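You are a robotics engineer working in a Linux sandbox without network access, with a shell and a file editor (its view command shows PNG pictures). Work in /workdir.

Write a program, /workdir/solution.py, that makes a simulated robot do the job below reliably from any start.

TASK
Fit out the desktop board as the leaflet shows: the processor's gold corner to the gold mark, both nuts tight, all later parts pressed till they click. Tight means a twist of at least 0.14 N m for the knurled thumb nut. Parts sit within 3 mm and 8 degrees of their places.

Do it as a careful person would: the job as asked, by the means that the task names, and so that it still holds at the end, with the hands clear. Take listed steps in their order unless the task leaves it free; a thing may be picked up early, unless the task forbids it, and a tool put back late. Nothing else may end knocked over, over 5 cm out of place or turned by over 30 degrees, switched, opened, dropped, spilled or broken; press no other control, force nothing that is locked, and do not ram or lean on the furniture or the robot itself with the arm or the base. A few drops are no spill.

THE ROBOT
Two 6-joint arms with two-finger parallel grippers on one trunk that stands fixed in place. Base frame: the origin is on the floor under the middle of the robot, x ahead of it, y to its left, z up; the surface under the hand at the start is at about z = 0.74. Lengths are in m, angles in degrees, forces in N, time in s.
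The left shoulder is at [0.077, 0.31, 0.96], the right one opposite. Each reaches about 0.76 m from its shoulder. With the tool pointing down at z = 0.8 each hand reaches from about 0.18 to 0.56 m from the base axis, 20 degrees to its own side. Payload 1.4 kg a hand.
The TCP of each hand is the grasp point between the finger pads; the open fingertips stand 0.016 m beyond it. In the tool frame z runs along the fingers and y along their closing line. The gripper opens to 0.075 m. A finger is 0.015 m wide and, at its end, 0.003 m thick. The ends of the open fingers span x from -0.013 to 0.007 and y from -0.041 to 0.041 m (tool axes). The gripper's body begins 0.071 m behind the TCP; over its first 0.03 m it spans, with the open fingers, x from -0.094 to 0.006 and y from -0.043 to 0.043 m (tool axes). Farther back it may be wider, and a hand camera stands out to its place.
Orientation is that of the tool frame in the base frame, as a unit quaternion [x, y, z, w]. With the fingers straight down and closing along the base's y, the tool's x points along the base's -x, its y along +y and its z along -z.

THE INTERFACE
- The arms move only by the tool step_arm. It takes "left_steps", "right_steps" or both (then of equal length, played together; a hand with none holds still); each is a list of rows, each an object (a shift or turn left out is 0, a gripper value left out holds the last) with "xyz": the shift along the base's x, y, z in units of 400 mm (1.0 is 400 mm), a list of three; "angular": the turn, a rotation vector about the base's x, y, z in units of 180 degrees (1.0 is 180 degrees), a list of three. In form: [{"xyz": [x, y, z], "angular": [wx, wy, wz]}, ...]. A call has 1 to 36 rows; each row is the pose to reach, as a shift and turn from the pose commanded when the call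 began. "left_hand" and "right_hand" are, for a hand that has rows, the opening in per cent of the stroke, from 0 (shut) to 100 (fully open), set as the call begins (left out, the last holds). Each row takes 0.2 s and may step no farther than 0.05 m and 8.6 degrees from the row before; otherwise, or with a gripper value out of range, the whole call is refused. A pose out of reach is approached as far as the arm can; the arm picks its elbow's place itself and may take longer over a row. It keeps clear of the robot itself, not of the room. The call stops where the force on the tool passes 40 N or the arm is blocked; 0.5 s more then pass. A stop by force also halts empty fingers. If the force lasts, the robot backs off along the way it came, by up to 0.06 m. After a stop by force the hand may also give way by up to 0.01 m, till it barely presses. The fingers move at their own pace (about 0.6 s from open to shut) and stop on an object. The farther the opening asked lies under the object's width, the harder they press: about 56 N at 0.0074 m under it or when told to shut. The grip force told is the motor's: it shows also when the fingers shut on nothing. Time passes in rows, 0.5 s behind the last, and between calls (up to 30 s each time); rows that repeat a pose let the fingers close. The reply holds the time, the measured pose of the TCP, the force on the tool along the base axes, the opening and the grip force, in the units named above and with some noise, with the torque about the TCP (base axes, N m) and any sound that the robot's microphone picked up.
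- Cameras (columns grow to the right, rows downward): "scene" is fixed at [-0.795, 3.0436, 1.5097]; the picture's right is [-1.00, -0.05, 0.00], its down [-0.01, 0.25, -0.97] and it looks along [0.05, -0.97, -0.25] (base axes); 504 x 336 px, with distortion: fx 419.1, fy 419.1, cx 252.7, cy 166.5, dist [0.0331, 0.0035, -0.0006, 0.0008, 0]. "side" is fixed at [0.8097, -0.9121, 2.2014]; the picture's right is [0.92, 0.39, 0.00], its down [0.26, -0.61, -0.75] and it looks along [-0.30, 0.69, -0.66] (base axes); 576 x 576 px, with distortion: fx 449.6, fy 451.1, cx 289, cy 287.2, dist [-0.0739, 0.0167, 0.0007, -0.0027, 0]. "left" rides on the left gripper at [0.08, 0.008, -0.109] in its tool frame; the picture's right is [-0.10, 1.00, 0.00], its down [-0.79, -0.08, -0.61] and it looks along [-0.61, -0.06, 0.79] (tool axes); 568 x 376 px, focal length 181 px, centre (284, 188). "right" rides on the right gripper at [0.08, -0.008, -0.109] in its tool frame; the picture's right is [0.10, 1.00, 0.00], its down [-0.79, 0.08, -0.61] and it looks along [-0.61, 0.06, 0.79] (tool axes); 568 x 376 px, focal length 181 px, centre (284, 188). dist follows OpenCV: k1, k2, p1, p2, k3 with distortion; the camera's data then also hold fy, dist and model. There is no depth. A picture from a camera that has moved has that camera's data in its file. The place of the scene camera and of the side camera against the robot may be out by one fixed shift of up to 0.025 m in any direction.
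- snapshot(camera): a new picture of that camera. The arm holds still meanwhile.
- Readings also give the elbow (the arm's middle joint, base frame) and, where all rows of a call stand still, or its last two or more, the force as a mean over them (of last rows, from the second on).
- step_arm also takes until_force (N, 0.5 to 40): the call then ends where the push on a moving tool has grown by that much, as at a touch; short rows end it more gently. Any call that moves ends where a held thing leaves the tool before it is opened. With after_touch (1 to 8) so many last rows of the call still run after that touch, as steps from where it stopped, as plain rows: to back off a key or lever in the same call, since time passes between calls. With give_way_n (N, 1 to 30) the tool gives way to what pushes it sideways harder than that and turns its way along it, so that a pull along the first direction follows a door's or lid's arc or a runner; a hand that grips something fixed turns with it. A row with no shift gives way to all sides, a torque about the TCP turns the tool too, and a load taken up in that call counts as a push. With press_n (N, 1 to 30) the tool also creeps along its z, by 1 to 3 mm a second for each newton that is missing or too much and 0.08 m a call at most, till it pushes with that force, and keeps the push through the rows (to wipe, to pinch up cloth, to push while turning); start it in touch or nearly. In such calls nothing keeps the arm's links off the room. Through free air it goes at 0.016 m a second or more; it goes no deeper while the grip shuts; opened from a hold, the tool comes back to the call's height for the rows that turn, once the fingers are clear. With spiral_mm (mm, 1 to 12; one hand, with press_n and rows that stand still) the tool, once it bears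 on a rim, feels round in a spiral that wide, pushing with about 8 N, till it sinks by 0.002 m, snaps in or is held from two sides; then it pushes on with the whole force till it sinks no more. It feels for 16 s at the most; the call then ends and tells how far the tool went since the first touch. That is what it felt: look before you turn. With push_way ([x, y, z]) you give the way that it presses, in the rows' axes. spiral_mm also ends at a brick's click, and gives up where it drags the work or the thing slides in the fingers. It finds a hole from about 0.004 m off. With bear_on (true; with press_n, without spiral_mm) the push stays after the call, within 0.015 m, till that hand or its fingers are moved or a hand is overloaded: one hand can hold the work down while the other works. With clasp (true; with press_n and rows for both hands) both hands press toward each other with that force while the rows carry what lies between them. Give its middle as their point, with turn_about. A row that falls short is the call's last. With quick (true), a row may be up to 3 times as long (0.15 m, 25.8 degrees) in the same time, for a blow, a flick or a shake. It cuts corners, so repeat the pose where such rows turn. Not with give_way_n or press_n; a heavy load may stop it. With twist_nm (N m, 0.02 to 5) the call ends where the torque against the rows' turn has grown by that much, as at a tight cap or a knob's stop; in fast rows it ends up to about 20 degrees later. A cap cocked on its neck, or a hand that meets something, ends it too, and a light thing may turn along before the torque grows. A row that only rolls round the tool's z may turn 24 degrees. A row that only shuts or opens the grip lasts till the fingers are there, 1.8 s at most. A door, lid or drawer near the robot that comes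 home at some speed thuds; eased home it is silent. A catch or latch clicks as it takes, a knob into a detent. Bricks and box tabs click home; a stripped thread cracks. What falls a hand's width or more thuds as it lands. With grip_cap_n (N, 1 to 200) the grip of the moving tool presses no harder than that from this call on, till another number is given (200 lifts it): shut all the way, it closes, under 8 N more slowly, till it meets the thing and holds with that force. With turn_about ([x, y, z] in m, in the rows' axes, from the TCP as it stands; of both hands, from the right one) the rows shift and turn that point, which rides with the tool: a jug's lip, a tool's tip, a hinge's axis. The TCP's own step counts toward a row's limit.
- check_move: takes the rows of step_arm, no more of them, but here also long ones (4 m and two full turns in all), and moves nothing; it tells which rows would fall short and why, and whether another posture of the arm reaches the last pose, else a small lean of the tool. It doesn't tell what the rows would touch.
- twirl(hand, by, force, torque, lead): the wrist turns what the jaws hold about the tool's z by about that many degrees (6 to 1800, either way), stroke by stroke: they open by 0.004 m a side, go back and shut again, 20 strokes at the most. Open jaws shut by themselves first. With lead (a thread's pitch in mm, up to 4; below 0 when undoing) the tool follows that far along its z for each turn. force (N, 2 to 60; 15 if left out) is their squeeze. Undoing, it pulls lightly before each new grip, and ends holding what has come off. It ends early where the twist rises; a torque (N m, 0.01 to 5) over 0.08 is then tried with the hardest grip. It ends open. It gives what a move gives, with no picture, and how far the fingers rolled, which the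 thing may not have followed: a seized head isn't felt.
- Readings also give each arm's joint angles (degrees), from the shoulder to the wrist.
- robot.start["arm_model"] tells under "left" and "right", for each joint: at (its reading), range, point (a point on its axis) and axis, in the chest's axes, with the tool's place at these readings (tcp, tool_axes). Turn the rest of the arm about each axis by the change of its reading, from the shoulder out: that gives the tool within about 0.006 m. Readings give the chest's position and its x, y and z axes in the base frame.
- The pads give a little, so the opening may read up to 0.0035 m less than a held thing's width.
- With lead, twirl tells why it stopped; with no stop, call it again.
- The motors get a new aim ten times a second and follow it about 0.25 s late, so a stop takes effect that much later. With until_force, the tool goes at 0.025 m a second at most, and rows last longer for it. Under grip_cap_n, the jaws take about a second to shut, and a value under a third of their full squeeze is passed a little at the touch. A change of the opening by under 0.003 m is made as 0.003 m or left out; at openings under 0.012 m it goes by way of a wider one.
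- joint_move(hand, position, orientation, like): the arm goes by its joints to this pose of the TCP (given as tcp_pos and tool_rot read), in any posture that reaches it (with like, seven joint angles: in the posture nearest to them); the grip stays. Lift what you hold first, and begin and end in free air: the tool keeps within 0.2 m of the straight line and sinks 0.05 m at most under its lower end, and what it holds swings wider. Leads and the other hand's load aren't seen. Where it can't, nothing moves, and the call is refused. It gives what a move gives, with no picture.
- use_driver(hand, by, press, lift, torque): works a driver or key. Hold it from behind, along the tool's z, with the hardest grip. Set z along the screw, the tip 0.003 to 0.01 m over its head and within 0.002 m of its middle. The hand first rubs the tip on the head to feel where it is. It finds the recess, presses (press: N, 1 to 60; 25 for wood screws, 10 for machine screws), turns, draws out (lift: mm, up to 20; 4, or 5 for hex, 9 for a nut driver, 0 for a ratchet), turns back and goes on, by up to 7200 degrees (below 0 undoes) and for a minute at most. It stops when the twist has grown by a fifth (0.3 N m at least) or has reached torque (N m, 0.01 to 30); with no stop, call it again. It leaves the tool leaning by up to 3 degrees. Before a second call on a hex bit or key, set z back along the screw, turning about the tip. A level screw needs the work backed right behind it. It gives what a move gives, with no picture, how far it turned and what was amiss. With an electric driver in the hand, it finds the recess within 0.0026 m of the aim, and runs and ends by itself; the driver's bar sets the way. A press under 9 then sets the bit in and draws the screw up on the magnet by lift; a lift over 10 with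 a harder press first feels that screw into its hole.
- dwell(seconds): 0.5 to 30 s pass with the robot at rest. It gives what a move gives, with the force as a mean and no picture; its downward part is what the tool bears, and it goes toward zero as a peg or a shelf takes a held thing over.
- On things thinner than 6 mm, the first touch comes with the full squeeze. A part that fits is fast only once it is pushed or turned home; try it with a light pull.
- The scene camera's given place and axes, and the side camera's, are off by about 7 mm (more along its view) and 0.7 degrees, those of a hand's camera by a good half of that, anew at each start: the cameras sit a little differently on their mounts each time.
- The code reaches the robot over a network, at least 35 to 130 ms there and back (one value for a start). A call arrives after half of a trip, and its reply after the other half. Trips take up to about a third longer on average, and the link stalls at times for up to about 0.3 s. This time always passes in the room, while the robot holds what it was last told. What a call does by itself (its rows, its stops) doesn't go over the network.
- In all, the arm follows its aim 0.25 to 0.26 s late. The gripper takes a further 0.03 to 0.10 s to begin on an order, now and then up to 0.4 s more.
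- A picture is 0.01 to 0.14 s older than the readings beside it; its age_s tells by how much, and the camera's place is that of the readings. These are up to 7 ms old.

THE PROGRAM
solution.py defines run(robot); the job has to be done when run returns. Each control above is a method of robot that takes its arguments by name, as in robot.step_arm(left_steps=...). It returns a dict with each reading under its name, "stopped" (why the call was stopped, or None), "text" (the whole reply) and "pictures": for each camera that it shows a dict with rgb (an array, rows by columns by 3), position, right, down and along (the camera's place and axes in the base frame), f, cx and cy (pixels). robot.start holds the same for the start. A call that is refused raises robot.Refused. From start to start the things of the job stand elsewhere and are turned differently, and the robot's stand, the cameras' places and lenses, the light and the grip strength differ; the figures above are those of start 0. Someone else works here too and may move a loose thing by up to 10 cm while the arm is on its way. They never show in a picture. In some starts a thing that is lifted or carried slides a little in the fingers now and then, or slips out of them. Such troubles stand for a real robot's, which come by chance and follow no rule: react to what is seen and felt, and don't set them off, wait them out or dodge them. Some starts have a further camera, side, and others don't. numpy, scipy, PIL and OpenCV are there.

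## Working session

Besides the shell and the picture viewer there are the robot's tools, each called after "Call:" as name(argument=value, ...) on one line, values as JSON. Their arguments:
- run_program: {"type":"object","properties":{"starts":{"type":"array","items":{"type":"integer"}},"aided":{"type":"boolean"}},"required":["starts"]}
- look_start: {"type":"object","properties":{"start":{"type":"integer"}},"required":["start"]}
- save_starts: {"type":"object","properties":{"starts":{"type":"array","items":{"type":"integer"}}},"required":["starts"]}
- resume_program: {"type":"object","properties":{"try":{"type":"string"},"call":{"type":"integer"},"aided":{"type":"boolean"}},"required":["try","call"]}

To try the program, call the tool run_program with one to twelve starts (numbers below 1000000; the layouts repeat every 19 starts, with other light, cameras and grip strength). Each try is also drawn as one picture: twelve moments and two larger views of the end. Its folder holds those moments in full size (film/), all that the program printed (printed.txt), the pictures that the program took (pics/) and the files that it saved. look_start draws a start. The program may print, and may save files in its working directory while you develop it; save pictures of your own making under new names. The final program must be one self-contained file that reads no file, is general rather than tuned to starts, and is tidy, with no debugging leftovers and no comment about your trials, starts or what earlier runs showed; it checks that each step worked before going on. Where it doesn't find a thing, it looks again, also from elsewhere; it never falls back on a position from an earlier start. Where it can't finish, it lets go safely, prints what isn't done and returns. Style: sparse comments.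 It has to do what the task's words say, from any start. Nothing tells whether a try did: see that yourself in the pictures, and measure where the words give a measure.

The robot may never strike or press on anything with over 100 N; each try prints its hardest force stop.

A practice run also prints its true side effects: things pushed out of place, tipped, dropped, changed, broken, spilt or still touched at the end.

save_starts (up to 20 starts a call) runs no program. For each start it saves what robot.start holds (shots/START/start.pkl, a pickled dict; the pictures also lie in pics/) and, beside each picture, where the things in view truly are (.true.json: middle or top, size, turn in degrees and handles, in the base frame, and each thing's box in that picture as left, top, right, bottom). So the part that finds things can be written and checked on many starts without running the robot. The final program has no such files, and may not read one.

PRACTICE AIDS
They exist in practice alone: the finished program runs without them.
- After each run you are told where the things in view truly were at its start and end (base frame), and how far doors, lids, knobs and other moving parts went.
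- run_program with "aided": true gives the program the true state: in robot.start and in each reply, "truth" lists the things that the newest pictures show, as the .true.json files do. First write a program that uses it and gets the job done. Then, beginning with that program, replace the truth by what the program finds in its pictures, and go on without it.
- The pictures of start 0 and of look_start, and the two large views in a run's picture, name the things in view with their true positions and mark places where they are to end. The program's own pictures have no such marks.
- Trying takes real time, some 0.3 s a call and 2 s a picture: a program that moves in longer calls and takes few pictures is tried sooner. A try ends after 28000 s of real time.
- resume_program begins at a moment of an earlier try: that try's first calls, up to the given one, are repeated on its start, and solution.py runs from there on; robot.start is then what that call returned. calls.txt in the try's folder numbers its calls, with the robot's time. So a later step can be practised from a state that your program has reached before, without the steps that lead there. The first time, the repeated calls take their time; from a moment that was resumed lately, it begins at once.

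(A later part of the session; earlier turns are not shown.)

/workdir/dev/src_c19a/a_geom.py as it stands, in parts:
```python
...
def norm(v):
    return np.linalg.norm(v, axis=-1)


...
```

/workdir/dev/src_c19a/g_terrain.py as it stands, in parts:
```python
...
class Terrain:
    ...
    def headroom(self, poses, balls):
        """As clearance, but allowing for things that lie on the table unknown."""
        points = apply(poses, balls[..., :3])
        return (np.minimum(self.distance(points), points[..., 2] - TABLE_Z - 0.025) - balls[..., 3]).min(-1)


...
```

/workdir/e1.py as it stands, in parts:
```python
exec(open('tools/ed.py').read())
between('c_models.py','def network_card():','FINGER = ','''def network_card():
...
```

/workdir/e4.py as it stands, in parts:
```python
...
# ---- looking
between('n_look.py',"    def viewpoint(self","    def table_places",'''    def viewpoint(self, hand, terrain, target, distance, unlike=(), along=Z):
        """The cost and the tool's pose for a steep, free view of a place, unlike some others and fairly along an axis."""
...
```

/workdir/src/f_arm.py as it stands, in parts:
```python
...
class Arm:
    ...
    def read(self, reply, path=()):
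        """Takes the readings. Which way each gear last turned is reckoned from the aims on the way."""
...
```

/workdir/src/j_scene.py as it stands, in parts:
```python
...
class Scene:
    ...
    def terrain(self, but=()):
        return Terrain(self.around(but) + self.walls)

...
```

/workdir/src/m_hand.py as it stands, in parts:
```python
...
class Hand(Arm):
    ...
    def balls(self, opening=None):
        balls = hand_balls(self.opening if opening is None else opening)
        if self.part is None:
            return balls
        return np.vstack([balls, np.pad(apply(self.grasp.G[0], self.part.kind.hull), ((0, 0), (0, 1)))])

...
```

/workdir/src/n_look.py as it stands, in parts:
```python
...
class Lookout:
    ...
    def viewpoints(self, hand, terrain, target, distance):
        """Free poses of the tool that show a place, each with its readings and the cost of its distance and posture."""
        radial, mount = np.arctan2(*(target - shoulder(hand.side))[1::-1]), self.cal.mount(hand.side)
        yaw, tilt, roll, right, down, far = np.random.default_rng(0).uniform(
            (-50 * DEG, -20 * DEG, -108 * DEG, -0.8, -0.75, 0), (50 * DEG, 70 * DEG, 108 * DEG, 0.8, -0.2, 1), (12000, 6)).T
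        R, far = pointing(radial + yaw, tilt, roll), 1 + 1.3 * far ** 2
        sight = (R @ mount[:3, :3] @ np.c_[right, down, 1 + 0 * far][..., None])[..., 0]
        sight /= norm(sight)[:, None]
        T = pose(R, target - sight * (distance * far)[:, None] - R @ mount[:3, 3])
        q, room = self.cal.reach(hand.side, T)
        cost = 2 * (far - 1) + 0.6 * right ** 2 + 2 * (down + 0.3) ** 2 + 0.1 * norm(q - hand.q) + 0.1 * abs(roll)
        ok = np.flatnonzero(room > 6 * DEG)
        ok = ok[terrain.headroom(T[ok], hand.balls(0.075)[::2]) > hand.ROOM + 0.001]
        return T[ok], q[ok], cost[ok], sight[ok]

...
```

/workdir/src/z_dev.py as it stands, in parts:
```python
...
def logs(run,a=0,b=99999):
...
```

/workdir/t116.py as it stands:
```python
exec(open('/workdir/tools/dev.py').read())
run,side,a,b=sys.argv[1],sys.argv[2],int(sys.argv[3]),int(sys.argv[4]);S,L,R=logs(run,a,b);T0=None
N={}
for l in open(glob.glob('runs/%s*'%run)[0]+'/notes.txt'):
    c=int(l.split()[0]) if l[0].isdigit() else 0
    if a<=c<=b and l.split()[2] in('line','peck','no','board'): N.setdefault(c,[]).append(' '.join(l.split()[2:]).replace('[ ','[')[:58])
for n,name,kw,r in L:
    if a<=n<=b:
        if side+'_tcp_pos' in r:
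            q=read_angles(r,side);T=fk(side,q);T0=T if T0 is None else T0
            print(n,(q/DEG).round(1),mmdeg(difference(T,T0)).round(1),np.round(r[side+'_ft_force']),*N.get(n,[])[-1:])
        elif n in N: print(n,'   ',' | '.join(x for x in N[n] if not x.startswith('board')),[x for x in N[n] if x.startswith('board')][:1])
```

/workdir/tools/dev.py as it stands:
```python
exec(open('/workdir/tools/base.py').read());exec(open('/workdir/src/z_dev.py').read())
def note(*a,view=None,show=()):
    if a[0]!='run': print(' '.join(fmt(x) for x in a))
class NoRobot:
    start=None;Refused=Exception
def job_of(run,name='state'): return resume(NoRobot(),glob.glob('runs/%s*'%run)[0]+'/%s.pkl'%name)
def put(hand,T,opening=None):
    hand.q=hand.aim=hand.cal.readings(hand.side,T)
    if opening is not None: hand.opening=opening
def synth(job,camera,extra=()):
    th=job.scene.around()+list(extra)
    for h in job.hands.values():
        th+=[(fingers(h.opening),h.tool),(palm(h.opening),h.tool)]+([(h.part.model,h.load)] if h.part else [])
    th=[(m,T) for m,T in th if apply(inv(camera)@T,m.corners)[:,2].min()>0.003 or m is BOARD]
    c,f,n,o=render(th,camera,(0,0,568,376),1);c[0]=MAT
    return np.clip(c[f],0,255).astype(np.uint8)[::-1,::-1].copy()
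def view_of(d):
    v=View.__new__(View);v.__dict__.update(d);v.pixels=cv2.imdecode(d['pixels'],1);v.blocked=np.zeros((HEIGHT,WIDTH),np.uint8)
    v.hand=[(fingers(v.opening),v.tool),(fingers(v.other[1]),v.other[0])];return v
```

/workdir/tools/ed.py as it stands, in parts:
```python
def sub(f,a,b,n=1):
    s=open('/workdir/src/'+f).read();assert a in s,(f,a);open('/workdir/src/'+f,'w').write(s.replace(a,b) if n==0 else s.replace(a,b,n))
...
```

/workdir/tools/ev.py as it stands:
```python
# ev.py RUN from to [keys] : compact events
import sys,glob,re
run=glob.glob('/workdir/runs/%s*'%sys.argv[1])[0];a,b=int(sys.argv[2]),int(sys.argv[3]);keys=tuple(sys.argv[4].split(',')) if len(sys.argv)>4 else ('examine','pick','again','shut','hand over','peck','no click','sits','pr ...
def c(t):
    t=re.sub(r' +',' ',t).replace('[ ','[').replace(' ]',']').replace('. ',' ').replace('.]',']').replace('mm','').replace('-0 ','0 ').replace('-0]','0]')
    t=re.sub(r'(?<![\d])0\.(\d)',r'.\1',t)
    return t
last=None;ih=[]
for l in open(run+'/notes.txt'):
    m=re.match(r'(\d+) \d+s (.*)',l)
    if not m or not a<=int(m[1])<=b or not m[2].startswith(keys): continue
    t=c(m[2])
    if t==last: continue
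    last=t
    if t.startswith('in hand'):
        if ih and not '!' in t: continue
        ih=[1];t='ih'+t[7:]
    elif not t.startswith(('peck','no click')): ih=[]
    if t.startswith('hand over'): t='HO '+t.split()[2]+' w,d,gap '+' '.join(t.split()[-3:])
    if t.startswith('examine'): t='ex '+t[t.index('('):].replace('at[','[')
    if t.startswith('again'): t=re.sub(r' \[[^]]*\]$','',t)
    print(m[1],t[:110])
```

```bash
cd /workdir && cat src/l_plan.py src/i_kinds.py
```

```text
# ---------------------------------------------------------------- planning

PICKING, HANDING, LETTING_GO = 0.008, 0.012, 0.005
STAND_OFF, HAND_OVER, LAYING = 0.05, 2.5, 1.0


def meeting_poses(side):
    """Poses of the giving hand in the air between the two arms."""
    draw = np.random.default_rng(0).uniform
    q = draw((-58, 0, -45, -70, -70, -110), (-20, 60, 50, 75, 70, 110), (120000, 6)) * DEG * (SIDE[side], 1, 1, 1, 1, 1)
    T = fk(side, q)
    return T[(abs(T[:, :3, 3] - (0.39, 0, 0.93)) < (0.08, 0.1, 0.08)).all(1) & (T[:, 2, 2] < 0.35)][:5000]


MEETINGS = {side: meeting_poses(side) for side in SIDE}


def in_view(kind, load, eyes, hands, terrain=None):
    """For each camera's place, the share of a part that it sees past some hands, given as pose and opening."""
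    marks, normals = apply(load, kind.skin.points[::7]), kind.skin.normals[::7] @ load[:3, :3].T
    back = eyes[:, None] - marks
    ray = marks[:, None] + back[:, :, None] * np.geomspace(0.02, 0.8, 14)[:, None]
    free = np.all([np.minimum(*hand_distance(apply(inv(tool), ray), opening)).min(2) > 0 for tool, opening in hands], 0)
    if terrain is not None:
        free &= (ray[..., 2] > terrain.height(ray)).all(2)
    facing = np.maximum((back * normals).sum(2) / norm(back) / norm(normals), 0)
    return (facing * free).mean(1) / np.maximum(facing.mean(1), np.sqrt(0.25 * facing.mean(1)))


def rate_holds(cal, side, grasps, poses, terrain, slack, loose=None, slant=0.55):
    """The cost of holding the part at each pose in each grasp.

    In a seat the fingertips need room both ways: opened, and squeezed into the part's outline."""
    cost = np.full((len(poses), len(grasps)), np.inf, np.float32)
    upward = np.float32(poses[:, 2, :3]) @ np.float32(grasps.G[:, 1:3, :3]).transpose(1, 2, 0)
    pairs = np.argwhere((upward[1] < 0.05) & (abs(upward[0]) < slant))
    for at, held in [batch.T for batch in np.array_split(pairs, 1 + len(pairs) // 6000)]:
        tools, width = poses[at] @ inv(grasps.G[held]), grasps.width[held]
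        room = cal.reach(side, tools)[1]
        ok = np.flatnonzero(room > 0.5 * DEG)
        gaps = [width[ok] + slack] + [np.maximum(width[ok] - 0.003, 0)] * (slack == LETTING_GO)
        tips = np.min([terrain.clearance(shifted(tools[ok], 0.0012 * Z), opened(FINGER_BALLS[:40], gap)) for gap in gaps], 0)
        ok, tips = ok[tips >= 0], tips[tips >= 0]
        fingers = opened(FINGER_BALLS, width[ok] + slack)
        near = terrain.clearance(shifted(tools[ok], 0.003 * Z), fingers)
        far = np.minimum(terrain.clearance(tools[ok], BODY_BALLS), terrain.clearance(tools[ok], opened(SLIDER_BALLS, width[ok] + slack)))
        total = 2 * lack(room[ok], 9 * DEG) + 2 * lack(near, 0.006) + 2 * lack(far, 0.016) + 0.6 * (1 + tools[ok, 2, 2])
        total += 6 * lack(room[ok], 3.5 * DEG)
        if slack == LETTING_GO:
            eye = (tools[ok] @ cal.mount(side))[:, 2, 3] - poses[at[ok], 2, 3]
            total += 3 * lack(tips, 0.0038) + 3 * lack(near, 0.004) + 3 * lack(eye, 0.09)
        if loose is not None:
            total += 8 * lack(np.minimum(loose.clearance(tools[ok], fingers), loose.clearance(tools[ok], BODY_BALLS) - 0.006), 0.013)
        cost[at[ok], held[ok]] = np.where((near > -0.0007) & (far > 0.003), total, np.inf)
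    return cost


def rate_stations(*arguments, extra=0):
    """For each grasp the cost of holding the part at the best of some poses, and which pose that is."""
    cost = rate_holds(*arguments) + np.reshape(extra, (-1, 1))
    return cost.min(0), cost.argmin(0)


def rate_seats(cal, side, grasps, seats, terrain):
    lean, short = norm(seats[:, 2, :2] - seats[0, 2, :2]), norm(seats[:, :3, 3] - seats[0, :3, 3]) > 0
    return rate_stations(cal, side, grasps, seats, terrain, LETTING_GO, extra=1.5 * short + 10 * lean)


def hands_apart(first, second):
    """The least distance between two hands that hold one part, with a discount on that of their bodies."""
    gaps = []
    for one, other in ((first, second), (second, first)):
        M = np.float32(one.G @ inv(other.G))
        balls = [opened(FINGER_BALLS[:12], other.width), opened(FINGER_BALLS[::3], other.width + HANDING),
                 opened(FINGER_BALLS[1::3], other.width + HANDING), opened(SLIDER_BALLS[::3], other.width + HANDING)]
        width = np.float32(one.width)[:, None]
        fingers, body = hand_distance(apply(M, np.float32(np.concatenate(balls, 1)[..., :3])), width, HANDING)
        bodies = np.minimum(*hand_distance(apply(M, np.float32(BODY_BALLS[::2, :3])), width, HANDING)) - BODY_BALLS[::2, 3]
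        gaps += [fingers.min(1), body.min(1) / 2.5, bodies.min(1) / 2.5]
    return np.min(gaps, 0)


def rate_pairs(first, second):
    facing = (first.G[:, 2, :3] * second.G[:, 2, :3]).sum(1)
    cost, ok = np.full(len(facing), np.inf), np.flatnonzero(facing < 0.55)
    if len(ok):
        gap = hands_apart(first[ok], second[ok])
        cost[ok] = np.where(gap > 0.0022, HAND_OVER + 6 * lack(gap, 0.007) + 2 * np.maximum(facing[ok], 0), np.inf)
    return cost


def varied(cost, most):
    """Some of the cheaper choices, not all alike."""
    noisy = cost - 0.7 * np.random.default_rng(0).gumbel(size=len(cost))
    chosen = np.union1d(np.argsort(noisy)[:most], np.argsort(cost)[:most // 10])
    return chosen[np.isfinite(cost[chosen])]


class Step:
    """A grasp of one arm and what comes next: the seat, a meeting at which the other arm takes over, or a rest on the mat."""

    def __init__(self, side, grasp, cost, meeting=None, taker=None, rest=None):
        self.side, self.grasp, self.cost, self.meeting, self.taker, self.rest = side, grasp, cost, meeting, taker, rest


class Planner:
    """Finds the grasps by which a part gets to its seat: one, or more with hand-overs in the air or a rest on the mat."""

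    def __init__(self, cal, scene, part, grasps):
        self.cal, self.scene, self.part, self.kind, self.grasps = cal, scene, part, part.kind, grasps
        self.seats, self.terrain, self.loose = scene.board @ part.seat @ part.kind.seatings, scene.terrain([part]), scene.loose(part)
        self.ends = {side: rate_seats(cal, side, grasps, self.seats, self.terrain)[0] + grasps.cost for side in SIDE}
        self.relays, self.rests = {}, None

    def spots(self, pitch):
        """Level places on the mat and the pads."""
        scene, terrain = self.scene, self.terrain
        spots = apply(scene.board, np.array(list(itertools.product(*[np.arange(*b, pitch) for b in scene.mat.T], [0]))))
        spots[:, 2] = terrain.height(spots)
        return spots[(terrain.height(spots, -3) < np.minimum(spots[:, 2], TABLE_Z + 0.006) + 0.001) & (spots[:, 0] > 0.33)]

    def free(self, poses):
        """Those poses at which the part lies clear of everything."""
        outline = apply(poses, self.kind.hull[::3])
        return poses[(self.terrain.height(outline, 4).max(1) < outline[..., 2].min(1) + 0.002) & (self.loose.height(outline, 7).max(1) == 0)]

    def resting(self):
        """Poses on the mat from which a hand can take the part straight to its seat, each with the cost of that."""
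        if self.rests is None:
            spots, chance, found = self.spots(0.02), np.random.default_rng(self.part.layings), []
            spots = spots[(self.terrain.height(spots, -1) < TABLE_Z + 0.012) & (spots[:, 0] < 0.62) & (abs(spots[:, 1]) < 0.42)]
            for rest in self.kind.steady:
                poses = self.kind.lying(rest, chance.uniform(0, 2 * np.pi, (12, len(spots))), spots).reshape(-1, 4, 4)
                poses = chance.permutation(self.free(poses))[:700]
                cost = np.full(len(poses), np.inf)
                for side, chosen in [(side, varied(self.ends[side], 100)) for side in SIDE]:
                    holds = rate_holds(self.cal, side, self.grasps[chosen], poses, self.terrain, PICKING, self.loose)
                    cost = np.minimum(cost, (holds + self.ends[side][chosen]).min(1, initial=np.inf))
                found.append((poses[varied(cost, 35)], cost[varied(cost, 35)]))
            self.rests = [np.concatenate(a) for a in zip(*found)]
        return self.rests

    def takers(self, side, relayed):
        """Grasps with the cost of all that follows them: the seating, or else one more hand-over."""
        if not relayed:
            chosen = varied(self.ends[side], 250)
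            return self.grasps[chosen], self.ends[side][chosen]
        if side not in self.relays:
            middle, last = varied(self.grasps.cost, 300), varied(self.ends[OTHER[side]], 70)
            i, j = np.indices((len(middle), len(last))).reshape(2, -1)
            cost = rate_pairs(self.grasps[middle[i]], self.grasps[last[j]]) + self.ends[OTHER[side]][last[j]]
            cost = cost.reshape(len(middle), -1).min(1, initial=np.inf) + self.grasps.cost[middle] + 1
            self.relays[side] = self.grasps[middle], cost
        return self.relays[side]

    def meeting(self, side, given, taken):
        """The cost of the best pose in the air for a hand-over, and the giver's pose there."""
        givers, across = MEETINGS[side], given.G[0] @ inv(taken.G[0])
        ready = across @ pose(p=-STAND_OFF * Z)
        eye = (ready @ self.cal.mount(OTHER[side]))[None, :3, 3]
        seen = in_view(self.kind, given.G[0], eye, [(np.eye(4), given.width[0]), (ready, taken.width[0] + HANDING)])[0]
        if seen < 0.25:
            return np.inf, None
        takers = givers @ across
        qa, qb = self.cal.reach(side, givers), self.cal.reach(OTHER[side], takers)
        back = pose(p=-STAND_OFF * Z)
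        backed = self.cal.reach(OTHER[side], takers @ back)[1], self.cal.reach(side, givers @ back)[1] + 3 * DEG
        room = np.min([qa[1], qb[1], *backed, 72 * DEG - abs(qb[0][:, 0])], 0)
        cost = 2 * lack(room, 35 * DEG) + 0.3 * (2 + givers[:, 2, 2] + takers[:, 2, 2]) + abs(givers[:, 2, 3] - 0.87) * 4
        cost += 5 * lack(seen, 0.8) + 3 * lack(np.minimum(givers[:, 0, 3], takers[:, 0, 3]) - 0.28, 0.1)
        ok = np.argsort(np.where(room > 7 * DEG, cost, np.inf))[:min(120, (room > 7 * DEG).sum())]
        links = link_balls(side, qa[0][ok]), link_balls(OTHER[side], qb[0][ok])
        gaps = [norm(links[0][:, :, None] - links[1][:, None]).min((1, 2)) - 2 * LINK_RADIUS]
        for tools, balls in ((givers[ok], links[1]), (takers[ok], links[0])):
            gaps += [np.minimum(*hand_distance(apply(inv(tools), balls), 0.075)).min(1) - LINK_RADIUS,
                     self.terrain.clearance(shifted(tools, -0.01 * Z), hand_balls(0.075)),
                     self.terrain.clearance(tools @ back @ pose(p=-0.015 * Z), BODY_BALLS)]
        ok = ok[np.min(gaps, 0) > 0.02]
        return (cost[ok[0]], givers[ok[0]]) if len(ok) else (np.inf, None)

    def best(self, starts):
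        """The best first step. starts: for each arm the grasps it can begin with, their costs, and those of seating."""
        best = Step(None, None, np.inf)
        for side, (grasps, cost, seating) in starts.items():
            k = np.argmin(cost + seating)
            if cost[k] + seating[k] < best.cost:
                best = Step(side, grasps[[k]], cost[k] + seating[k])
        least, passing = min(ends.min() for ends in self.ends.values()), 4 * (self.kind.name == 'buzzer') + 1.5 * (self.kind.radius < 0.02)
        for side, (grasps, cost, _) in starts.items():
            before = cost + LAYING + 3 * self.part.layings
            if before.min() + least + 1.5 < best.cost:
                best = self.laying(side, grasps[varied(before, 150)], before[varied(before, 150)], best)
        for relayed in (False, True):
            for side, (grasps, cost, _) in starts.items():
                before = cost + passing * (1 + relayed)
                if before.min() + (HAND_OVER + 1.5) * (1 + relayed) < best.cost:
                    chosen = varied(before, 250)
                    best = self.handing(side, grasps[chosen], before[chosen], *self.takers(OTHER[side], relayed), best)
        return best

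    def laying(self, side, grasps, before, best):
        poses, after = self.resting()
        total = rate_holds(self.cal, side, grasps, shifted(poses, 0.002 * Z), self.terrain, PICKING, self.loose) + after[:, None] + before
        if total.min(initial=np.inf) >= best.cost:
            return best
        at, k = np.unravel_index(total.argmin(), total.shape)
        return Step(side, grasps[[k]], total[at, k], rest=poses[at])

    def handing(self, side, givers, before, takers, after, best):
        total = (before[:, None] + after).ravel()
        order = np.argsort(total)[:np.isfinite(total).sum()]
        for first in range(0, len(order), 2500):
            batch = order[first:first + 2500]
            if total[batch[0]] + HAND_OVER + 1 > best.cost:
                break
            i, j = np.divmod(batch, len(after))
            cost = total[batch] + rate_pairs(givers[i], takers[j])
            for k in varied(cost, 10):
                if cost[k] + 0.6 < best.cost:
                    extra, meeting = self.meeting(side, givers[i[[k]]], takers[j[[k]]])
                    if cost[k] + extra < best.cost:
                        best = Step(side, givers[i[[k]]], cost[k] + extra, meeting, takers[j[[k]]])
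        return best


# ---------------------------------------------------------------- the leaflet

RESTS = {'up': np.eye(3), 'front': ry(-np.pi / 2), 'back': ry(np.pi / 2), 'left': rx(-np.pi / 2), 'right': rx(np.pi / 2),
         'down': rx(np.pi)}


HOMES = {'memory stick': (0, (-75.5, 33.8, 6), (-75.5, 80.3, 6)), 'video card': (0, (144.5, -6.5, 6)), 'clock cell': (0, (78.4, -81.8, 5)),
         'processor': (1, (-36, 67, 12.7)), 'socket frame': (1, (-29, -60, 12.7)), 'stick drive': (1, (43, 51.5, 12.7)),
         'drive heat sink': (1, (47, -59, 12.7))}


DIAGONALS = [(1, 2, angle) for angle in (-35, -25, 25, 35)]
LEANS, JUST_INSIDE = (-26, -18, -10, 0, 10, 18, 26), 0.0034


class Kind:
    """A kind of part. turns: how often it fits in a full turn. entry: its height over the seat at the first touch.

    Its rests are named after the side that lies below, the usual ones before the bar. body: its shape for grasps.
    skews: slanted grasps that hold it. plain: its look without fine ribs. tab: which of its solids can be pinched alone.
    leans: the angles at which it may be let go just inside its seat, for a press to bring it home.
    shown: what can be seen of it in its foam. A broad part lies flat in its seat."""

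    def __init__(self, name, solids, seats, turns, entry, rests, body=None, skews=(), plain=None, tab=None, leans=(), shown=None):
        self.name, self.model, self.turns, self.entry = name, Model(solids), turns, entry * MM
        self.seats = [pose(p=np.array(seat) * MM) for seat in seats]
        self.skin, self.radius = Skin(self.model), norm(self.model.high - self.model.middle)
        self.rests = {name: RESTS[name] for name in rests.replace('|', '').split()}
        self.clicks = name not in ('processor', 'socket frame', 'cooler', 'thumb nut')
        self.stop = 0.005 if name == 'thumb nut' else 0
        sole = np.ptp(self.model.corners[self.model.corners[:, 2] < self.model.low[2] + MM], axis=0)[:2]
        self.broad, self.foot = sole.min() > 0.0138, sole.max() / 2 * bool(turns)
        self.at_home = Kind(name, shown, seats, turns, entry, rests) if shown else self
        self.usual = rests.split('|')[0].split()
        stands = sole.min() > 0.0115
        self.steady = ['up'] * int(stands) + [rest for rest in self.usual if rest != 'up'] or list(self.rests)[1:]
        self.body, self.skews = body or [solid for solid in solids if solid.hard], skews
        self.plain, self.tab = Model(plain) if plain else self.model, tab and solids[tab]
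        self.twins = pose(rz(np.arange(turns or 24) * 2 * np.pi / (turns or 24)))
        tipped = [pose(ry(a), (-0.0017 * np.sin(a), 0, self.model.high[0] * abs(np.sin(a)) + self.entry - JUST_INSIDE)) @ self.twins
                  for a in np.radians(leans)]
        self.seatings = np.vstack([self.twins] + tipped)
        self.hull = np.vstack([solid.corners for solid in self.body] + [self.skin.points[::4]])

    def apart(self, A, B):
        """The distance and the angle between two poses, as far as they can be told apart."""
        turned = A[:3, :3].T @ B[:3, :3]
        cosine = (np.einsum('nij,ij->n', self.twins[:, :3, :3], turned).max() - 1) / 2 if self.turns else turned[2, 2]
        return norm(apply(A, self.model.middle) - apply(B, self.model.middle)), np.arccos(np.clip(cosine, -1, 1))

    def lying(self, rest, yaw, at):
        """Poses on a rest, with the part's middle over the given points and its lowest corner on their level."""
        R = RESTS[rest]
        drop = ((self.model.corners - self.model.middle) @ R[2]).min()
        R = rz(yaw) @ R
        return pose(R, at - drop * Z - R @ self.model.middle)


def leaflet():
    return [
        [Kind('processor', processor(), [(*SOCKET, 3)], 1, 2.7, 'up |', [box(40, 40, (0, 7), SILVER)])],
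        [Kind('socket frame', socket_frame(), [(*SOCKET, 0)], 2, 5.7, 'up |', [box(74, 58, (0, 8), RED)])],
        [Kind('cooler', cooler(), [(*SOCKET, 10)], 2, 17.5, 'up | front')],
        [Kind('thumb nut', nut(), [(*at, 17) for at in STUDS], 0, 14.5, 'up | front down')],
        [Kind('fan', fan(), [(*SOCKET, 40)], 4, 3.5, 'up | down')],
        [Kind('square heat sink', square_sink(), [(62, 38, 1.5)], 4, 2.5, 'up | front down', [box(36, 36, (0, 15), GOLD)]),
         Kind('long heat sink', long_sink(), [(-109, 18, 1), (-109, -48, 1)], 2, 2.5, 'front | up down', [box(14, 56, (0, 24), GREY)],
              plain=long_sink_outline())],
        [Kind('clock cell', cell(), [(18, 50, 1)], 2, 7.5, 'up | front', shown=cell_top()),
         Kind('stick drive', drive(), [(14, -20, 2)], 1, 7, 'up |', leans=LEANS)],
        [Kind('drive heat sink', drive_sink(), [(14, -20, 5.5)], 2, 3.5, 'up | front', leans=LEANS)],
        [Kind('memory stick', memory(), [(-42, 86, 1.5), (-42, 106, 1.5)], 1, 4.5, 'up | left right')],
        [Kind('security module', security(), [(104, 66, 1.2)], 2, 5, 'front | up left down', None, DIAGONALS),
         Kind('buzzer', buzzer(), [(104, 102, 1)], 0, 3.3, 'front | up down'),
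         Kind('start button', start_button(), [(62, 98, 1.2)], 2, 5, 'front | up left down', None, DIAGONALS),
         Kind('wireless module', wireless(), [(58, -14, 1.2)], 2, 5, 'front | up left', None, DIAGONALS)],
        [Kind('network card', network_card(), [(54, -70, 1.2)], 1, 5, 'front | back up', tab=3)],
        [Kind('video card', video_card(), [(108, -50, 1.2)], 1, 5, 'up | front back', tab=2)]]


class Part:
    """One part: its pose, if known. Its state is home, loose, held, astray on the board, or seated."""

    def __init__(self, kind, number):
        self.kind, self.model, homes = kind, kind.model, HOMES.get(kind.name)
        self.home, self.state = homes and (homes[0], homes[1 + number]), 'home' if homes else 'loose'
        self.T, self.last, self.trust, self.fast = None, None, 0, False
        self.seat, self.turns, self.presses, self.layings, self.decoys = kind.seats[number], 0, 0, 0, []

    def lose(self, place):
        self.T, self.last, self.state, self.trust = None, place, 'loose', 0

    @property
    def sight(self):
        return self.kind.at_home if self.state == 'home' else self.kind

    @property
    def middle(self):
        return apply(self.T, self.model.middle)
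```

```bash
cd /workdir && python3 - <<'E'
exec(open('tools/dev.py').read())
import json
S,L,R=logs('046_start86')
last=None
for n,name,kw,r in L:
    t=r.get('truth') or []
    t=t['things'] if isinstance(t,dict) else t
    for x in t:
        if 'video' in x['name']:
            c=np.array(x['centre'])
            if last is None or norm(c-last)>.002: print(n,name,c,x.get('tilt'));last=c
E
python3 tools/ev.py 046_start86 1557 1580 'examine,STUCK,plan,refind,pad,drag'
```

```text
1 step_arm [0.6  0.21 0.78] 0
746 step_arm [0.62 0.21 0.78] 27
748 step_arm [0.61 0.21 0.78] 24
749 step_arm [0.62 0.21 0.78] 31
751 step_arm [0.65 0.21 0.76] 101
1560 ex ((.28 .31 1)) [603 203 746] z[-.01 .06 1] y[-.01 1 -.06] E(-53 -3 25 t4/100)
1562 ex ((.28 .20 1)) [610 205 746] z[0 0 1] y[-.03 1 0] E(-46 -3 26 t0/100)
1566 pad [1.8 .3 .1 .1 .1 .6]
1568 ex ((.35 .25 1)) [602 212 746] z[-.02 -.03 1] y[-.02 1 .03] E(-54 2 26 t2/100)
1570 ex ((.39 .43 1)) [631 208 745] z[.04 .03 1] y[-.01 1 -.03] E(-23 1 25 t3/100)
1570 refind at[619 205 741] z[1 .1 0] y[-.1 1 0]
1572 ex ((.83 .62 .70) (.78 .60 .61) (.79 .46 .60) (.50 .43 .64)) [613 207 753] z[.98 .05 -.18] y[-.05 1 -.01] E(1 
1572 plan inf False False
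1572 STUCK the video card lies out of reach
1575 ex ((.87 .67 .70) (.82 .61 .60) (.70 .43 .58) (.58 .40 .63)) [613 208 754] z[.98 .05 -.19] y[-.05 1 -.01] E(1 
1575 plan inf False False
1575 STUCK the video card lies out of reach
1578 ex ((.84 .70 .70) (.76 .58 .62) (.76 .45 .58) (.59 .46 .63)) [613 209 754] z[.98 .06 -.19] y[-.06 1 0] E(0 3 0
1578 plan inf False False
1578 STUCK the video card lies out of reach
```

```bash
cd /workdir && ./n.sh 046_start86 735 756 | cut -c1-220; sed -n '737,752p' runs/046_start86/calls.txt | tr '\n' ';'; python3 tools/pics.py 046_start86 3 741l 744l 747l 750l 753l 1560l; grep -n "def video_card" -A14 src/c_models.py; grep -n "^RACK" -A4 src/c_models.py
```

```text
737 saved after_long_heat_sink cpu 301 rss 382
737 ===== long heat sink 1
741 board 0.85 371 [1.5 -3.2 -0.4 -0.1 0.3 -0.5] 1
741 examine long heat sink () () ()
744 board 0.77 334 [0.1 -0.2 -0.6 -0. -0.1 -0.2] 1
744 examine long heat sink () () ()
744 refind at[601 327 747] z[0.1 1. 0. ] y[1. -0.1 0. ]
747 board 0.00 0 [0. 0. 0. 0. 0. 0.] 2
747 examine long heat sink () () ()
750 board 0.88 381 [-0.4 1. -0.6 -0.2 0.4 0.2] 1
750 examine long heat sink () () ()
750 refind at[636 264 747] z[-0.43 -0.9 0. ] y[-0.9 0.43 0. ]
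753 board 0.86 374 [-0.4 -1.2 0.4 0. -0. -0.1] 1
753 examine long heat sink ((0.25 0.25 0.45) (0.33 0.19 0.24) (0.22 0.20 0.25) (0.31 0.32 0.13)) at[650 253 752] z[-0.75 0.66 0.02] y[0.65 0.74 -0.17] E(238 318 -16 t89/0
756 board 0.82 22 [-0.4 -0.2 0.3 -0. 0. -0. ] 1
756 examine long heat sink ((0.31 0.26 0.31) (0.38 0.21 0.45) (0.35 0.19 0.27)) at[616 243 758] z[0.91 0.03 -0.41] y[0.04 -1. 0.01] E(223 300 -15 t114/0)
756 refind at[651 156 747] z[0.2 -0.98 0. ] y[-0.98 -0.2 0. ]
737 2011.0 s step_arm;738 2015.7 s step_arm;739 2016.7 s step_arm;740 2019.3 s step_arm;741 2019.4 s snapshot;742 2021.9 s step_arm;743 2027.1 s step_arm;744 2027.2 s snapshot;745 2033.7 s step_arm;746 2040.1 s step_arm;747 2040.2 s snapshot;748 2042.2 s step_arm;749 2046.8 s step_arm;750 2047.0 s snapshot;751 2049.8 s step_arm;752 2053.5 s step_arm;166:def video_card():
167-    solids = [box(2, (-65.5, 80.4), (5, 66.5), (60, 64, 64)), box((-15.5, -1), (-56, 74.5), (6.5, 63.3), BLACK),
168-              box((-16, 1), (-66.6, -65.4), (4.5, 70), SILVER), box((-12.3, -3.5), (-49, 68.5), (30, 63.6), (95, 180, 120), hard=False),
169-              box(2, (-42.4, -26), (0, 5), GOLD), box(2, (-22.5, 42.4), (0, 5), GOLD)]
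170-    return solids + [disc((y, 34), 16, (-15.7, -2), (75, 125, 85), 0, False) for y in (-22.5, 43.5)]
171-
172-
173-FINGER = ((14.6, -7, 0.05, 2.7), (-12.2, -30.5, 0.85, 7.5), (-54, -67.6, 3.5, 24.7), (-62, -75, 3.8, 25))
174-
175-
176-def fingers(opening):
177-    """Both fingers in the tool frame, from sections that give z, the back's x, and the inner and outer y."""
178-    sections = [[((back, 5.5), s * (opening / MM / 2 + np.array([inner, outer])), z) for z, back, inner, outer in FINGER]
179-                for s in (1, -1)]
180-    return Model([taper(a, b, BLACK) for finger in sections for a, b in zip(finger, finger[1:])])
70:RACK, PAD = Model(rack_solids()), Model([box(150, 212, (0, 5), PINK)])
71-TRUNK = [box(260, 900, (0, 1000), BLACK), box(385, 490, (0, 1050), BLACK)]
72-LEAFLET = Model([box((-8, 150), 430, (0, 12), WHITE), box((2, 150), 430, (0, 300), WHITE)])
73-
74-
```

View /workdir/v/a.png

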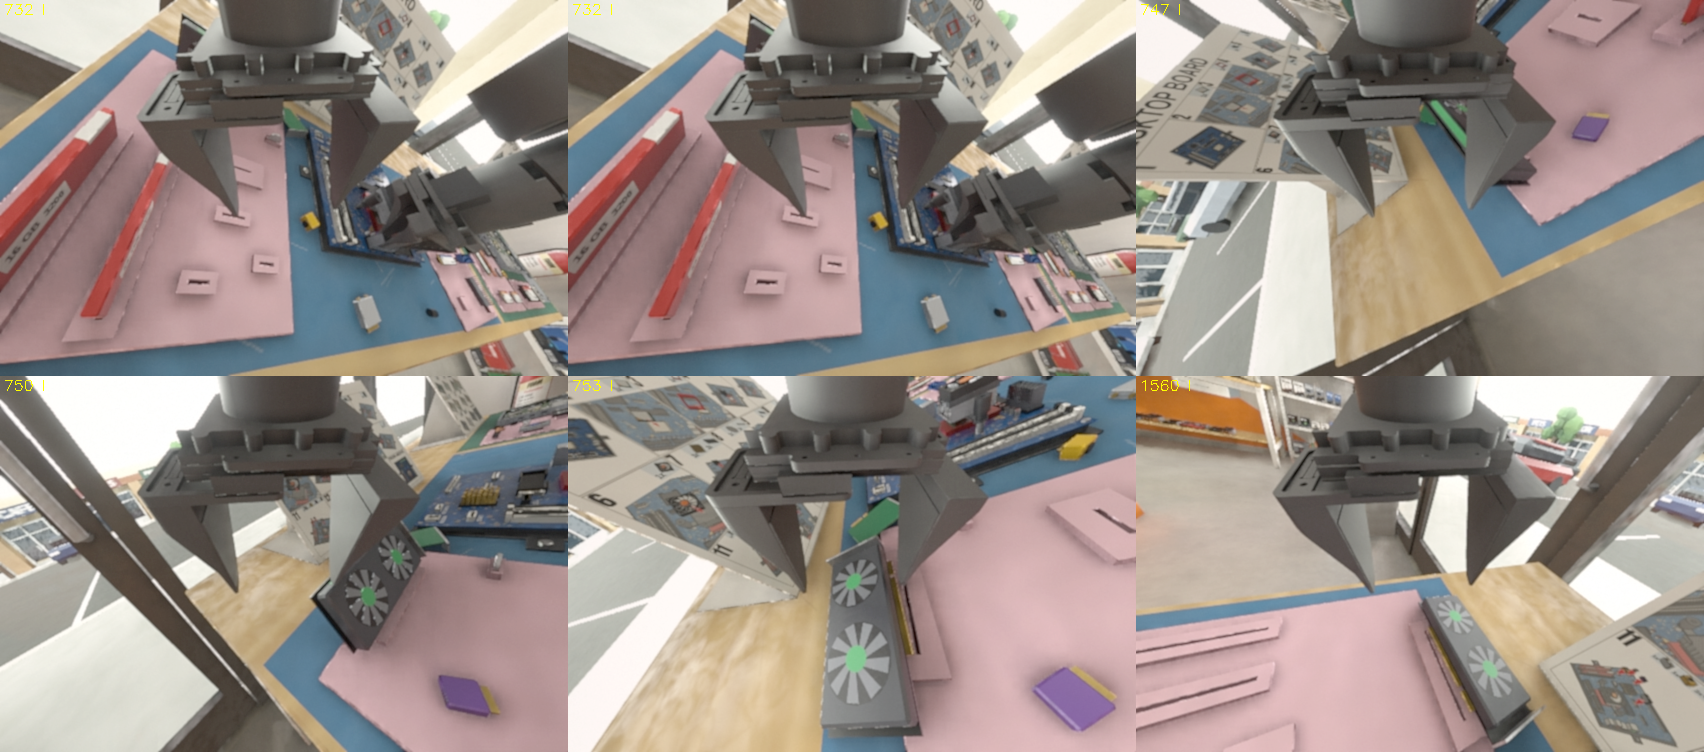

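```bash
cd /workdir && cat tools/hit.py; cat src/g_terrain.py; python3 tools/hit.py 046_start86 after_long_heat_sink left 746; python3 t116.py 046_start86 left 744 751
```

```text
# hit.py RUN state side call : nearest things at a call
exec(open('/workdir/tools/dev.py').read())
run,st,side,c=sys.argv[1:5];c=int(c);job=job_of(run,st);S,L,R=logs(run,c-2,c+1);h=job.hands[side]
t=job.scene.terrain()
for n,name,kw,r in L:
    if c-2<=n<=c+1 and side+'_tcp_pos' in r:
        h.read(r);T=h.tool;b=hand_balls(h.opening);d=t.distance(apply(T,b[:,:3]))-b[:,3];k=d.argmin()
        lk=link_balls(side,h.q)
        print(n,name,fmt(T),'x',T[:3,0].round(2),'min',round(d[k]*1e3,1),'ball',(b[k]*1e3).round(),'at',(apply(inv(job.scene.board)@T,b[k,:3])*1e3).round(),'links',round((t.distance(lk).min()-0.0)*1e3),(lk[:,2].min()*1e3).round(),h.force.round(),np.round(r[side+'_ft_torque'],1))


# ---------------------------------------------------------------- room for the hands

class Terrain:
    """The height of everything on the table and of the robot's trunk, and how far points are from it."""

    CORNER, PITCH, SHAPE = np.array([0.08, -0.8]), 0.0015, (620, 1040)
    RADII = np.array([0, 1.5, 3, 4.5, 7.5, 12, 18, 24, 33, 45]) * MM

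    def __init__(self, things, level=TABLE_Z):
        height = np.full(self.SHAPE, level, np.float32)
        bodies = [apply(T, s.corners) for model, T in things for s in model.solids if s.hard] + [s.corners for s in TRUNK]
        for corners in sorted(bodies, key=lambda c: c[:, 2].max()):
            if corners[:, 2].max() > level:
                outline = cv2.convexHull(np.round((corners[:, 1::-1] - self.CORNER[::-1]) / self.PITCH * 16).astype(np.int32))
                cv2.fillConvexPoly(height, outline, float(corners[:, 2].max()), shift=4)
        levels = [height]
        for step in np.round(np.diff(self.RADII) / self.PITCH).astype(int):
            levels.append(cv2.dilate(levels[-1], cv2.getStructuringElement(cv2.MORPH_ELLIPSE, (2 * step + 1,) * 2)))
        self.levels = np.stack(levels, -1)
        self.reach = np.r_[0, (self.RADII[1:] + self.RADII[:-1]) / 2].astype(np.float32)

    def height(self, points, level=0):
        cells = np.clip(np.round((points[..., :2] - self.CORNER) / self.PITCH).astype(int), 0, np.subtract(self.SHAPE, 1))
        return self.levels[cells[..., 0], cells[..., 1], level]

    def distance(self, points):
        """Negative within things."""
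        if points.size > 300000:
            return np.concatenate([self.distance(half) for half in np.array_split(points, 2)])
        above = points[..., 2:].astype(np.float32) - self.height(points, slice(None))
        beside = np.hypot(self.reach, np.maximum(above, 0)).min(-1)
        return np.where(above[..., 0] < 0, above[..., 0], np.minimum(beside, self.RADII[-1]))

    def clearance(self, poses, balls):
        """The least distance of balls, given as x, y, z and radius, at each of the poses."""
        return (self.distance(apply(poses, balls[..., :3])) - balls[..., 3]).min(-1)

    def headroom(self, poses, balls):
        """As clearance, but allowing for things that lie on the table unknown."""
        points = apply(poses, balls[..., :3])
        return (np.minimum(self.distance(points), points[..., 2] - TABLE_Z - 0.025) - balls[..., 3]).min(-1)


def finger_outline():
    """Points on both shut fingers from the tips upward, then more on their edges."""
    z, back, inner, outer = np.array(FINGER)[::-1].T
    points = []
    for k, level in enumerate((15.5, 11, 7, 2, -4, -12, -21, -31, -42, -54, -8, -16.5, -26, -36.5, -48)):
        rear = np.interp(level, z, back)
        for x in np.linspace(rear, 5.5, 3 + int(-rear / 22) if k < 10 else 2):
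            for y in (np.interp(level, z, inner), np.interp(level, z, outer))[7 < level < 15:]:
                points += [(x, s * y, level, level < 0) for s in (1, -1)]
    return np.array(points) * MM


def body_outline():
    """The gripper's body, the camera with its bracket, and the wrist."""
    points = [(x, y, -71, 0) for x in np.linspace(-94, 6, 6) for y in np.linspace(-43, 43, 5)]
    points += [(x, y, -101, 0) for x in (-94, -44, 6) for y in (-44, 0, 44)]
    points += [(87, 0, -118, 19), (62, 0, -133, 10), (35, 0, -149, 10), (8, 0, -160, 14)]
    points += [(-44 + 24 * np.cos(a), 24 * np.sin(a), z, 16) for a in np.arange(6) * np.pi / 3 for z in (-125, -165, -200)]
    return np.array(points) * MM


LINK_RADIUS = 0.05
FINGER_BALLS, BODY_BALLS = finger_outline(), body_outline()
SLIDER_BALLS = MM * np.array([(x, y, z, 0) for x in (-78, -50, -22, 6) for y in (-26, 26) for z in (-62, -76)])


def opened(balls, opening):
    return balls + np.sign(balls) * (0, 0.5, 0, 0) * np.asarray(opening)[..., None, None]


def hand_balls(opening):
    return np.vstack([opened(FINGER_BALLS, opening), opened(SLIDER_BALLS, opening), BODY_BALLS])


def hand_distance(points, opening, slack=0):
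    """How far points in the tool frame are from the fingers, which may open by slack, and from the rest of the hand."""
    x, y, z = np.moveaxis(points, -1, 0) / np.float32(MM)
    y = abs(y)
    gap = y - opening / MM / 2
    outer = np.maximum(5.3 - 0.18 * z, 2.5 - 0.41 * z) + slack / MM / 2
    finger = np.max([x - 5.5, 0.66 * z - 0.75 * x - 14.9, z - 15, -76 - z, -gap, gap - outer], 0)
    body = np.max([x - 14, -94 - x, np.minimum(y - 44, gap - 26 - slack / MM / 2), z + 60, -230 - z], 0)
    camera = np.max([x - 106, -x, y - 20, z + 99, -175 - z], 0)
    return finger * MM, np.minimum(body, camera) * MM


def link_balls(side, q):
    """Balls of LINK_RADIUS along the upper arm and the forearm."""
    origins = chain(side, q)[1]
    return np.stack([origins[..., j, :] * (1 - t) + origins[..., j + 1, :] * t
                     for j in (1, 2) for t in (0.25, 0.5, 0.75, 1)] + [origins[..., 4, :]], -2)
745 step_arm at[268 452 977] z[-0.03  0.02 -1.  ] y[-0.5   0.86  0.03] x [-0.86 -0.5   0.02] min 26.0 ball [  87.    0. -118.   19.] at [-314.  481.  341.] links 26 1026.0 [ 0.  0. -2.] [-0.  -0.1  0.1]
746 step_arm at[674 279 832] z[ 0.64  0.   -0.77] y[ 0.75 -0.25  0.62] x [0.19 0.97 0.16] min 2.0 ball [-43. -50. -26.   1.] at [101. 324.  59.] links 1 961.0 [ 0. -1.  9.] [-0.1  0.3 -0. ]
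744      ['board 0.77 334 [0.1 -0.2 -0.6 -0. -0.1 -0.2] 1']
745 [35.2  7.2  7.5 75.8  0.5  0.1] [0. 0. 0. 0. 0. 0.] [ 0.  0. -2.]
746 [ -6.3  52.6 -12.9  10.5   2.7  94.6] [ 405.3 -166.9 -141.6   47.   -21.2 -128. ] [ 0. -1.  9.]
747      ['board 0.00 0 [0. 0. 0. 0. 0. 0.] 2']
748 [ -6.4  49.3 -14.4  14.5   2.6  94.6] [ 406.5 -167.7 -108.    47.9  -21.9 -127.7] [-2.  1. -2.]
749 [ -1.6  60.9 -41.4  42.3  -3.2  34.6] [ 375.7 -151.  -138.5   14.7  -27.4  -70.5] [ 0.  0. 11.]
750      ['board 0.88 381 [-0.4 1. -0.6 -0.2 0.4 0.2] 1']
751 [ -1.6  59.9 -47.4  47.4  -3.2  34.6] [ 381.7 -151.3  -99.9   15.9  -29.1  -70.3] [-1. -0. -2.]
```

```bash
cd /workdir && grep -n "::2\]" src/*.py | cut -c1-170; python3 - <<'E'
exec(open('tools/ed.py').read())
sub('n_look.py',"ok = ok[terrain.headroom(T[ok], hand.balls(0.075)[::2]) > hand.ROOM + 0.001]","""for balls in (hand.balls(0.075)[::7], hand.balls(0.075)):
            ok = ok[terrain.headroom(T[ok], balls) > hand.ROOM + 0.001]""")
E
python3 tools/ev.py 046_start86 248 470 'examine,plan,drag,refind,STUCK,again,pick,shut,stock,!!' | cut -c1-130 | head -90
```

```text
src/n_look.py:108:        ok = ok[terrain.headroom(T[ok], hand.balls(0.075)[::2]) > hand.ROOM + 0.001]
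251 ex () () ()
251 ex () () ()
255 ex ((1.01 .93 .42) (.63 .61 .37) (.62 .43 .45) (.65 .56 .46)) [788 -312 740] z[0 .01 1] y[.47 .88 -.01] E(2 2 
255 plan inf False False
255 drag right 28 at[778 -314 776] z[.79 .44 -.42] y[-.48 .03 -.88] [-.11 0 0]
258 again 1.00/.72/1.0 [.4 2.2 3.7 -.6 -.3 1.4] E(2 4 4 t1/0)
262 dragged [-.12 0 -.03] [7.4 -.5 -4]
268 ex () () ()
268 ex () () ()
271 ex () () ()
271 ex () () ()
271 refind at[785 -317 750] z[-.88 .47 0] y[.47 .88 0]
275 ex ((.92 .66 .61) (.58 .45 .55) (.46 .38 .63) (.47 .34 .65)) [784 -314 751] z[-.94 .35 -.01] y[.34 .94 .04] E(
275 plan inf False False
275 drag right 26 at[768 -313 772] z[.84 -.16 -.52] y[.53 .41 .74] [-.11 .03 0]
278 again .79/.83/1.0 [.3 0 2.3 -.2 -.5 1.2] E(2 0 4 t91/90)
281 again .78/.81/1.0 [.3 -1.9 3.4 -.2 -.5 .3] E(2 -1 5 t91/90)
285 dragged [-.11 .02 -.02] [7.3 -1.1 -3.1]
290 ex () () ()
290 ex () () ()
293 ex () () ()
293 ex () () ()
293 refind at[772 -314 750] z[-.83 .56 0] y[.56 .83 0]
296 ex ((.87 .63 .58) (.46 .38 .52) (.41 .29 .58) (.42 .29 .55)) [771 -313 751] z[-.83 .56 -.01] y[.56 .83 -.04] E
296 ex ((.46 .54 .71) (.53 .54 .70) (.44 .34 .59) (.48 .31 .46)) [768 -301 746] z[-.65 -.76 .01] y[-.76 .65 0] E?
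296 plan inf False False
296 drag right 25 at[756 -312 772] z[.79 -.15 -.6] y[.62 .15 .77] [-.09 .06 0]
299 again .81/.78/1.0 [.2 -1 2 -.1 -.4 .7] E(2 0 3 t91/90)
302 again .85/.76/1.0 [-.1 -2 2 0 0 1.2] E(1 -1 3 t91/90)
306 dragged [-.1 .05 -.02] [6.2 -2.4 -2.8]
311 ex () () ()
311 ex () () ()
314 ex () () ()
314 ex () () ()
314 refind at[754 -305 750] z[1 .1 0] y[.1 -1 0]
317 ex ((.84 .81 .56) (.46 .28 .50) (.43 .28 .58) (.46 .39 .53)) [768 -307 751] z[-.76 .65 -.02] y[.65 .76 -.01] E
317 plan inf False False
317 drag right 25 at[755 -304 772] z[.79 -.14 -.6] y[.62 .15 .77] [-.09 .02 0]
320 again .83/.74/1.0 [.6 -3.8 1.4 -.1 .3 1.7] E(2 -1 3 t91/90)
323 again .85/.78/1.0 [.7 -1.2 1 0 .5 1.5] E(3 2 2 t91/90)
327 dragged [-.1 .01 -.02] [8.1 -1.5 -3.1]
332 ex () () ()
332 ex () () ()
335 ex () () ()
335 ex () () ()
335 refind at[749 -283 750] z[-.34 -.94 0] y[-.94 .34 0]
338 ex () () ()
338 ex () () ()
342 ex ((.83 .74 .46) (.73 .49 .43) (.54 .45 .43) (.54 .41 .49)) [747 -306 750] z[-.31 .95 -.01] y[.95 .31 0] E(0 
342 plan 19.85 True False
342 drag right 25 at[740 -289 774] z[.73 .01 -.68] y[.68 .01 .73] [-77.4 20.1 0]
346 again .84/.79/1.0 [.7 -.7 .6 -.2 .2 .1] E(1 1 2 t91/90)
350 dragged [-82.9 12.1 -21] [8.6 -1.1 -3.1]
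352 STUCK the thumb nut could not be picked up
355 refind at[727 -298 740] z[0 0 1] y[-.2 .98 0]
357 ex ((1.00 .70 .44) (.54 .32 .49) (.47 .31 .42) (.51 .33 .46)) [733 -311 750] z[-.3 .96 0] y[.95 .3 .03] E(0 0 
357 plan 11.80 True False
357 drag right 25 at[726 -296 776] z[.66 0 -.75] y[.73 -.26 .63] [-60.6 35 0]
360 again .89/.82/1.0 [.2 -.6 .2 -.3 .1 .3] E(1 -1 1 t90/90)
364 dragged [-66.4 23.1 -22.3] [9.7 -2.2 -3.1]
369 ex () () ()
369 ex () () ()
372 ex () () ()
372 ex () () ()
372 refind at[726 -310 750] z[-.38 .92 0] y[.92 .38 0]
375 ex ((.97 .72 .52) (.58 .39 .64) (.54 .34 .60) (.43 .30 .50)) [724 -311 750] z[-.28 .96 0] y[.96 .28 -.04] E(0 
375 plan 11.23 True False
375 pick thumb nut right at[711 -303 759] z[.71 .2 -.67] y[-.28 .96 0] 24.0 40.0 17.6
378 again .86/.69/1.0 [1.4 1.3 1.2 .2 -.1 -.5] E(2 3 2 t90/90)
380 shut 23.6 [24] 52
386 again .31/.68/.3 [2 1.5 -2.6 .1 .1 .3] E(4 4 -4 t27/26)
388 shut 18.8 [19.5] 52
```

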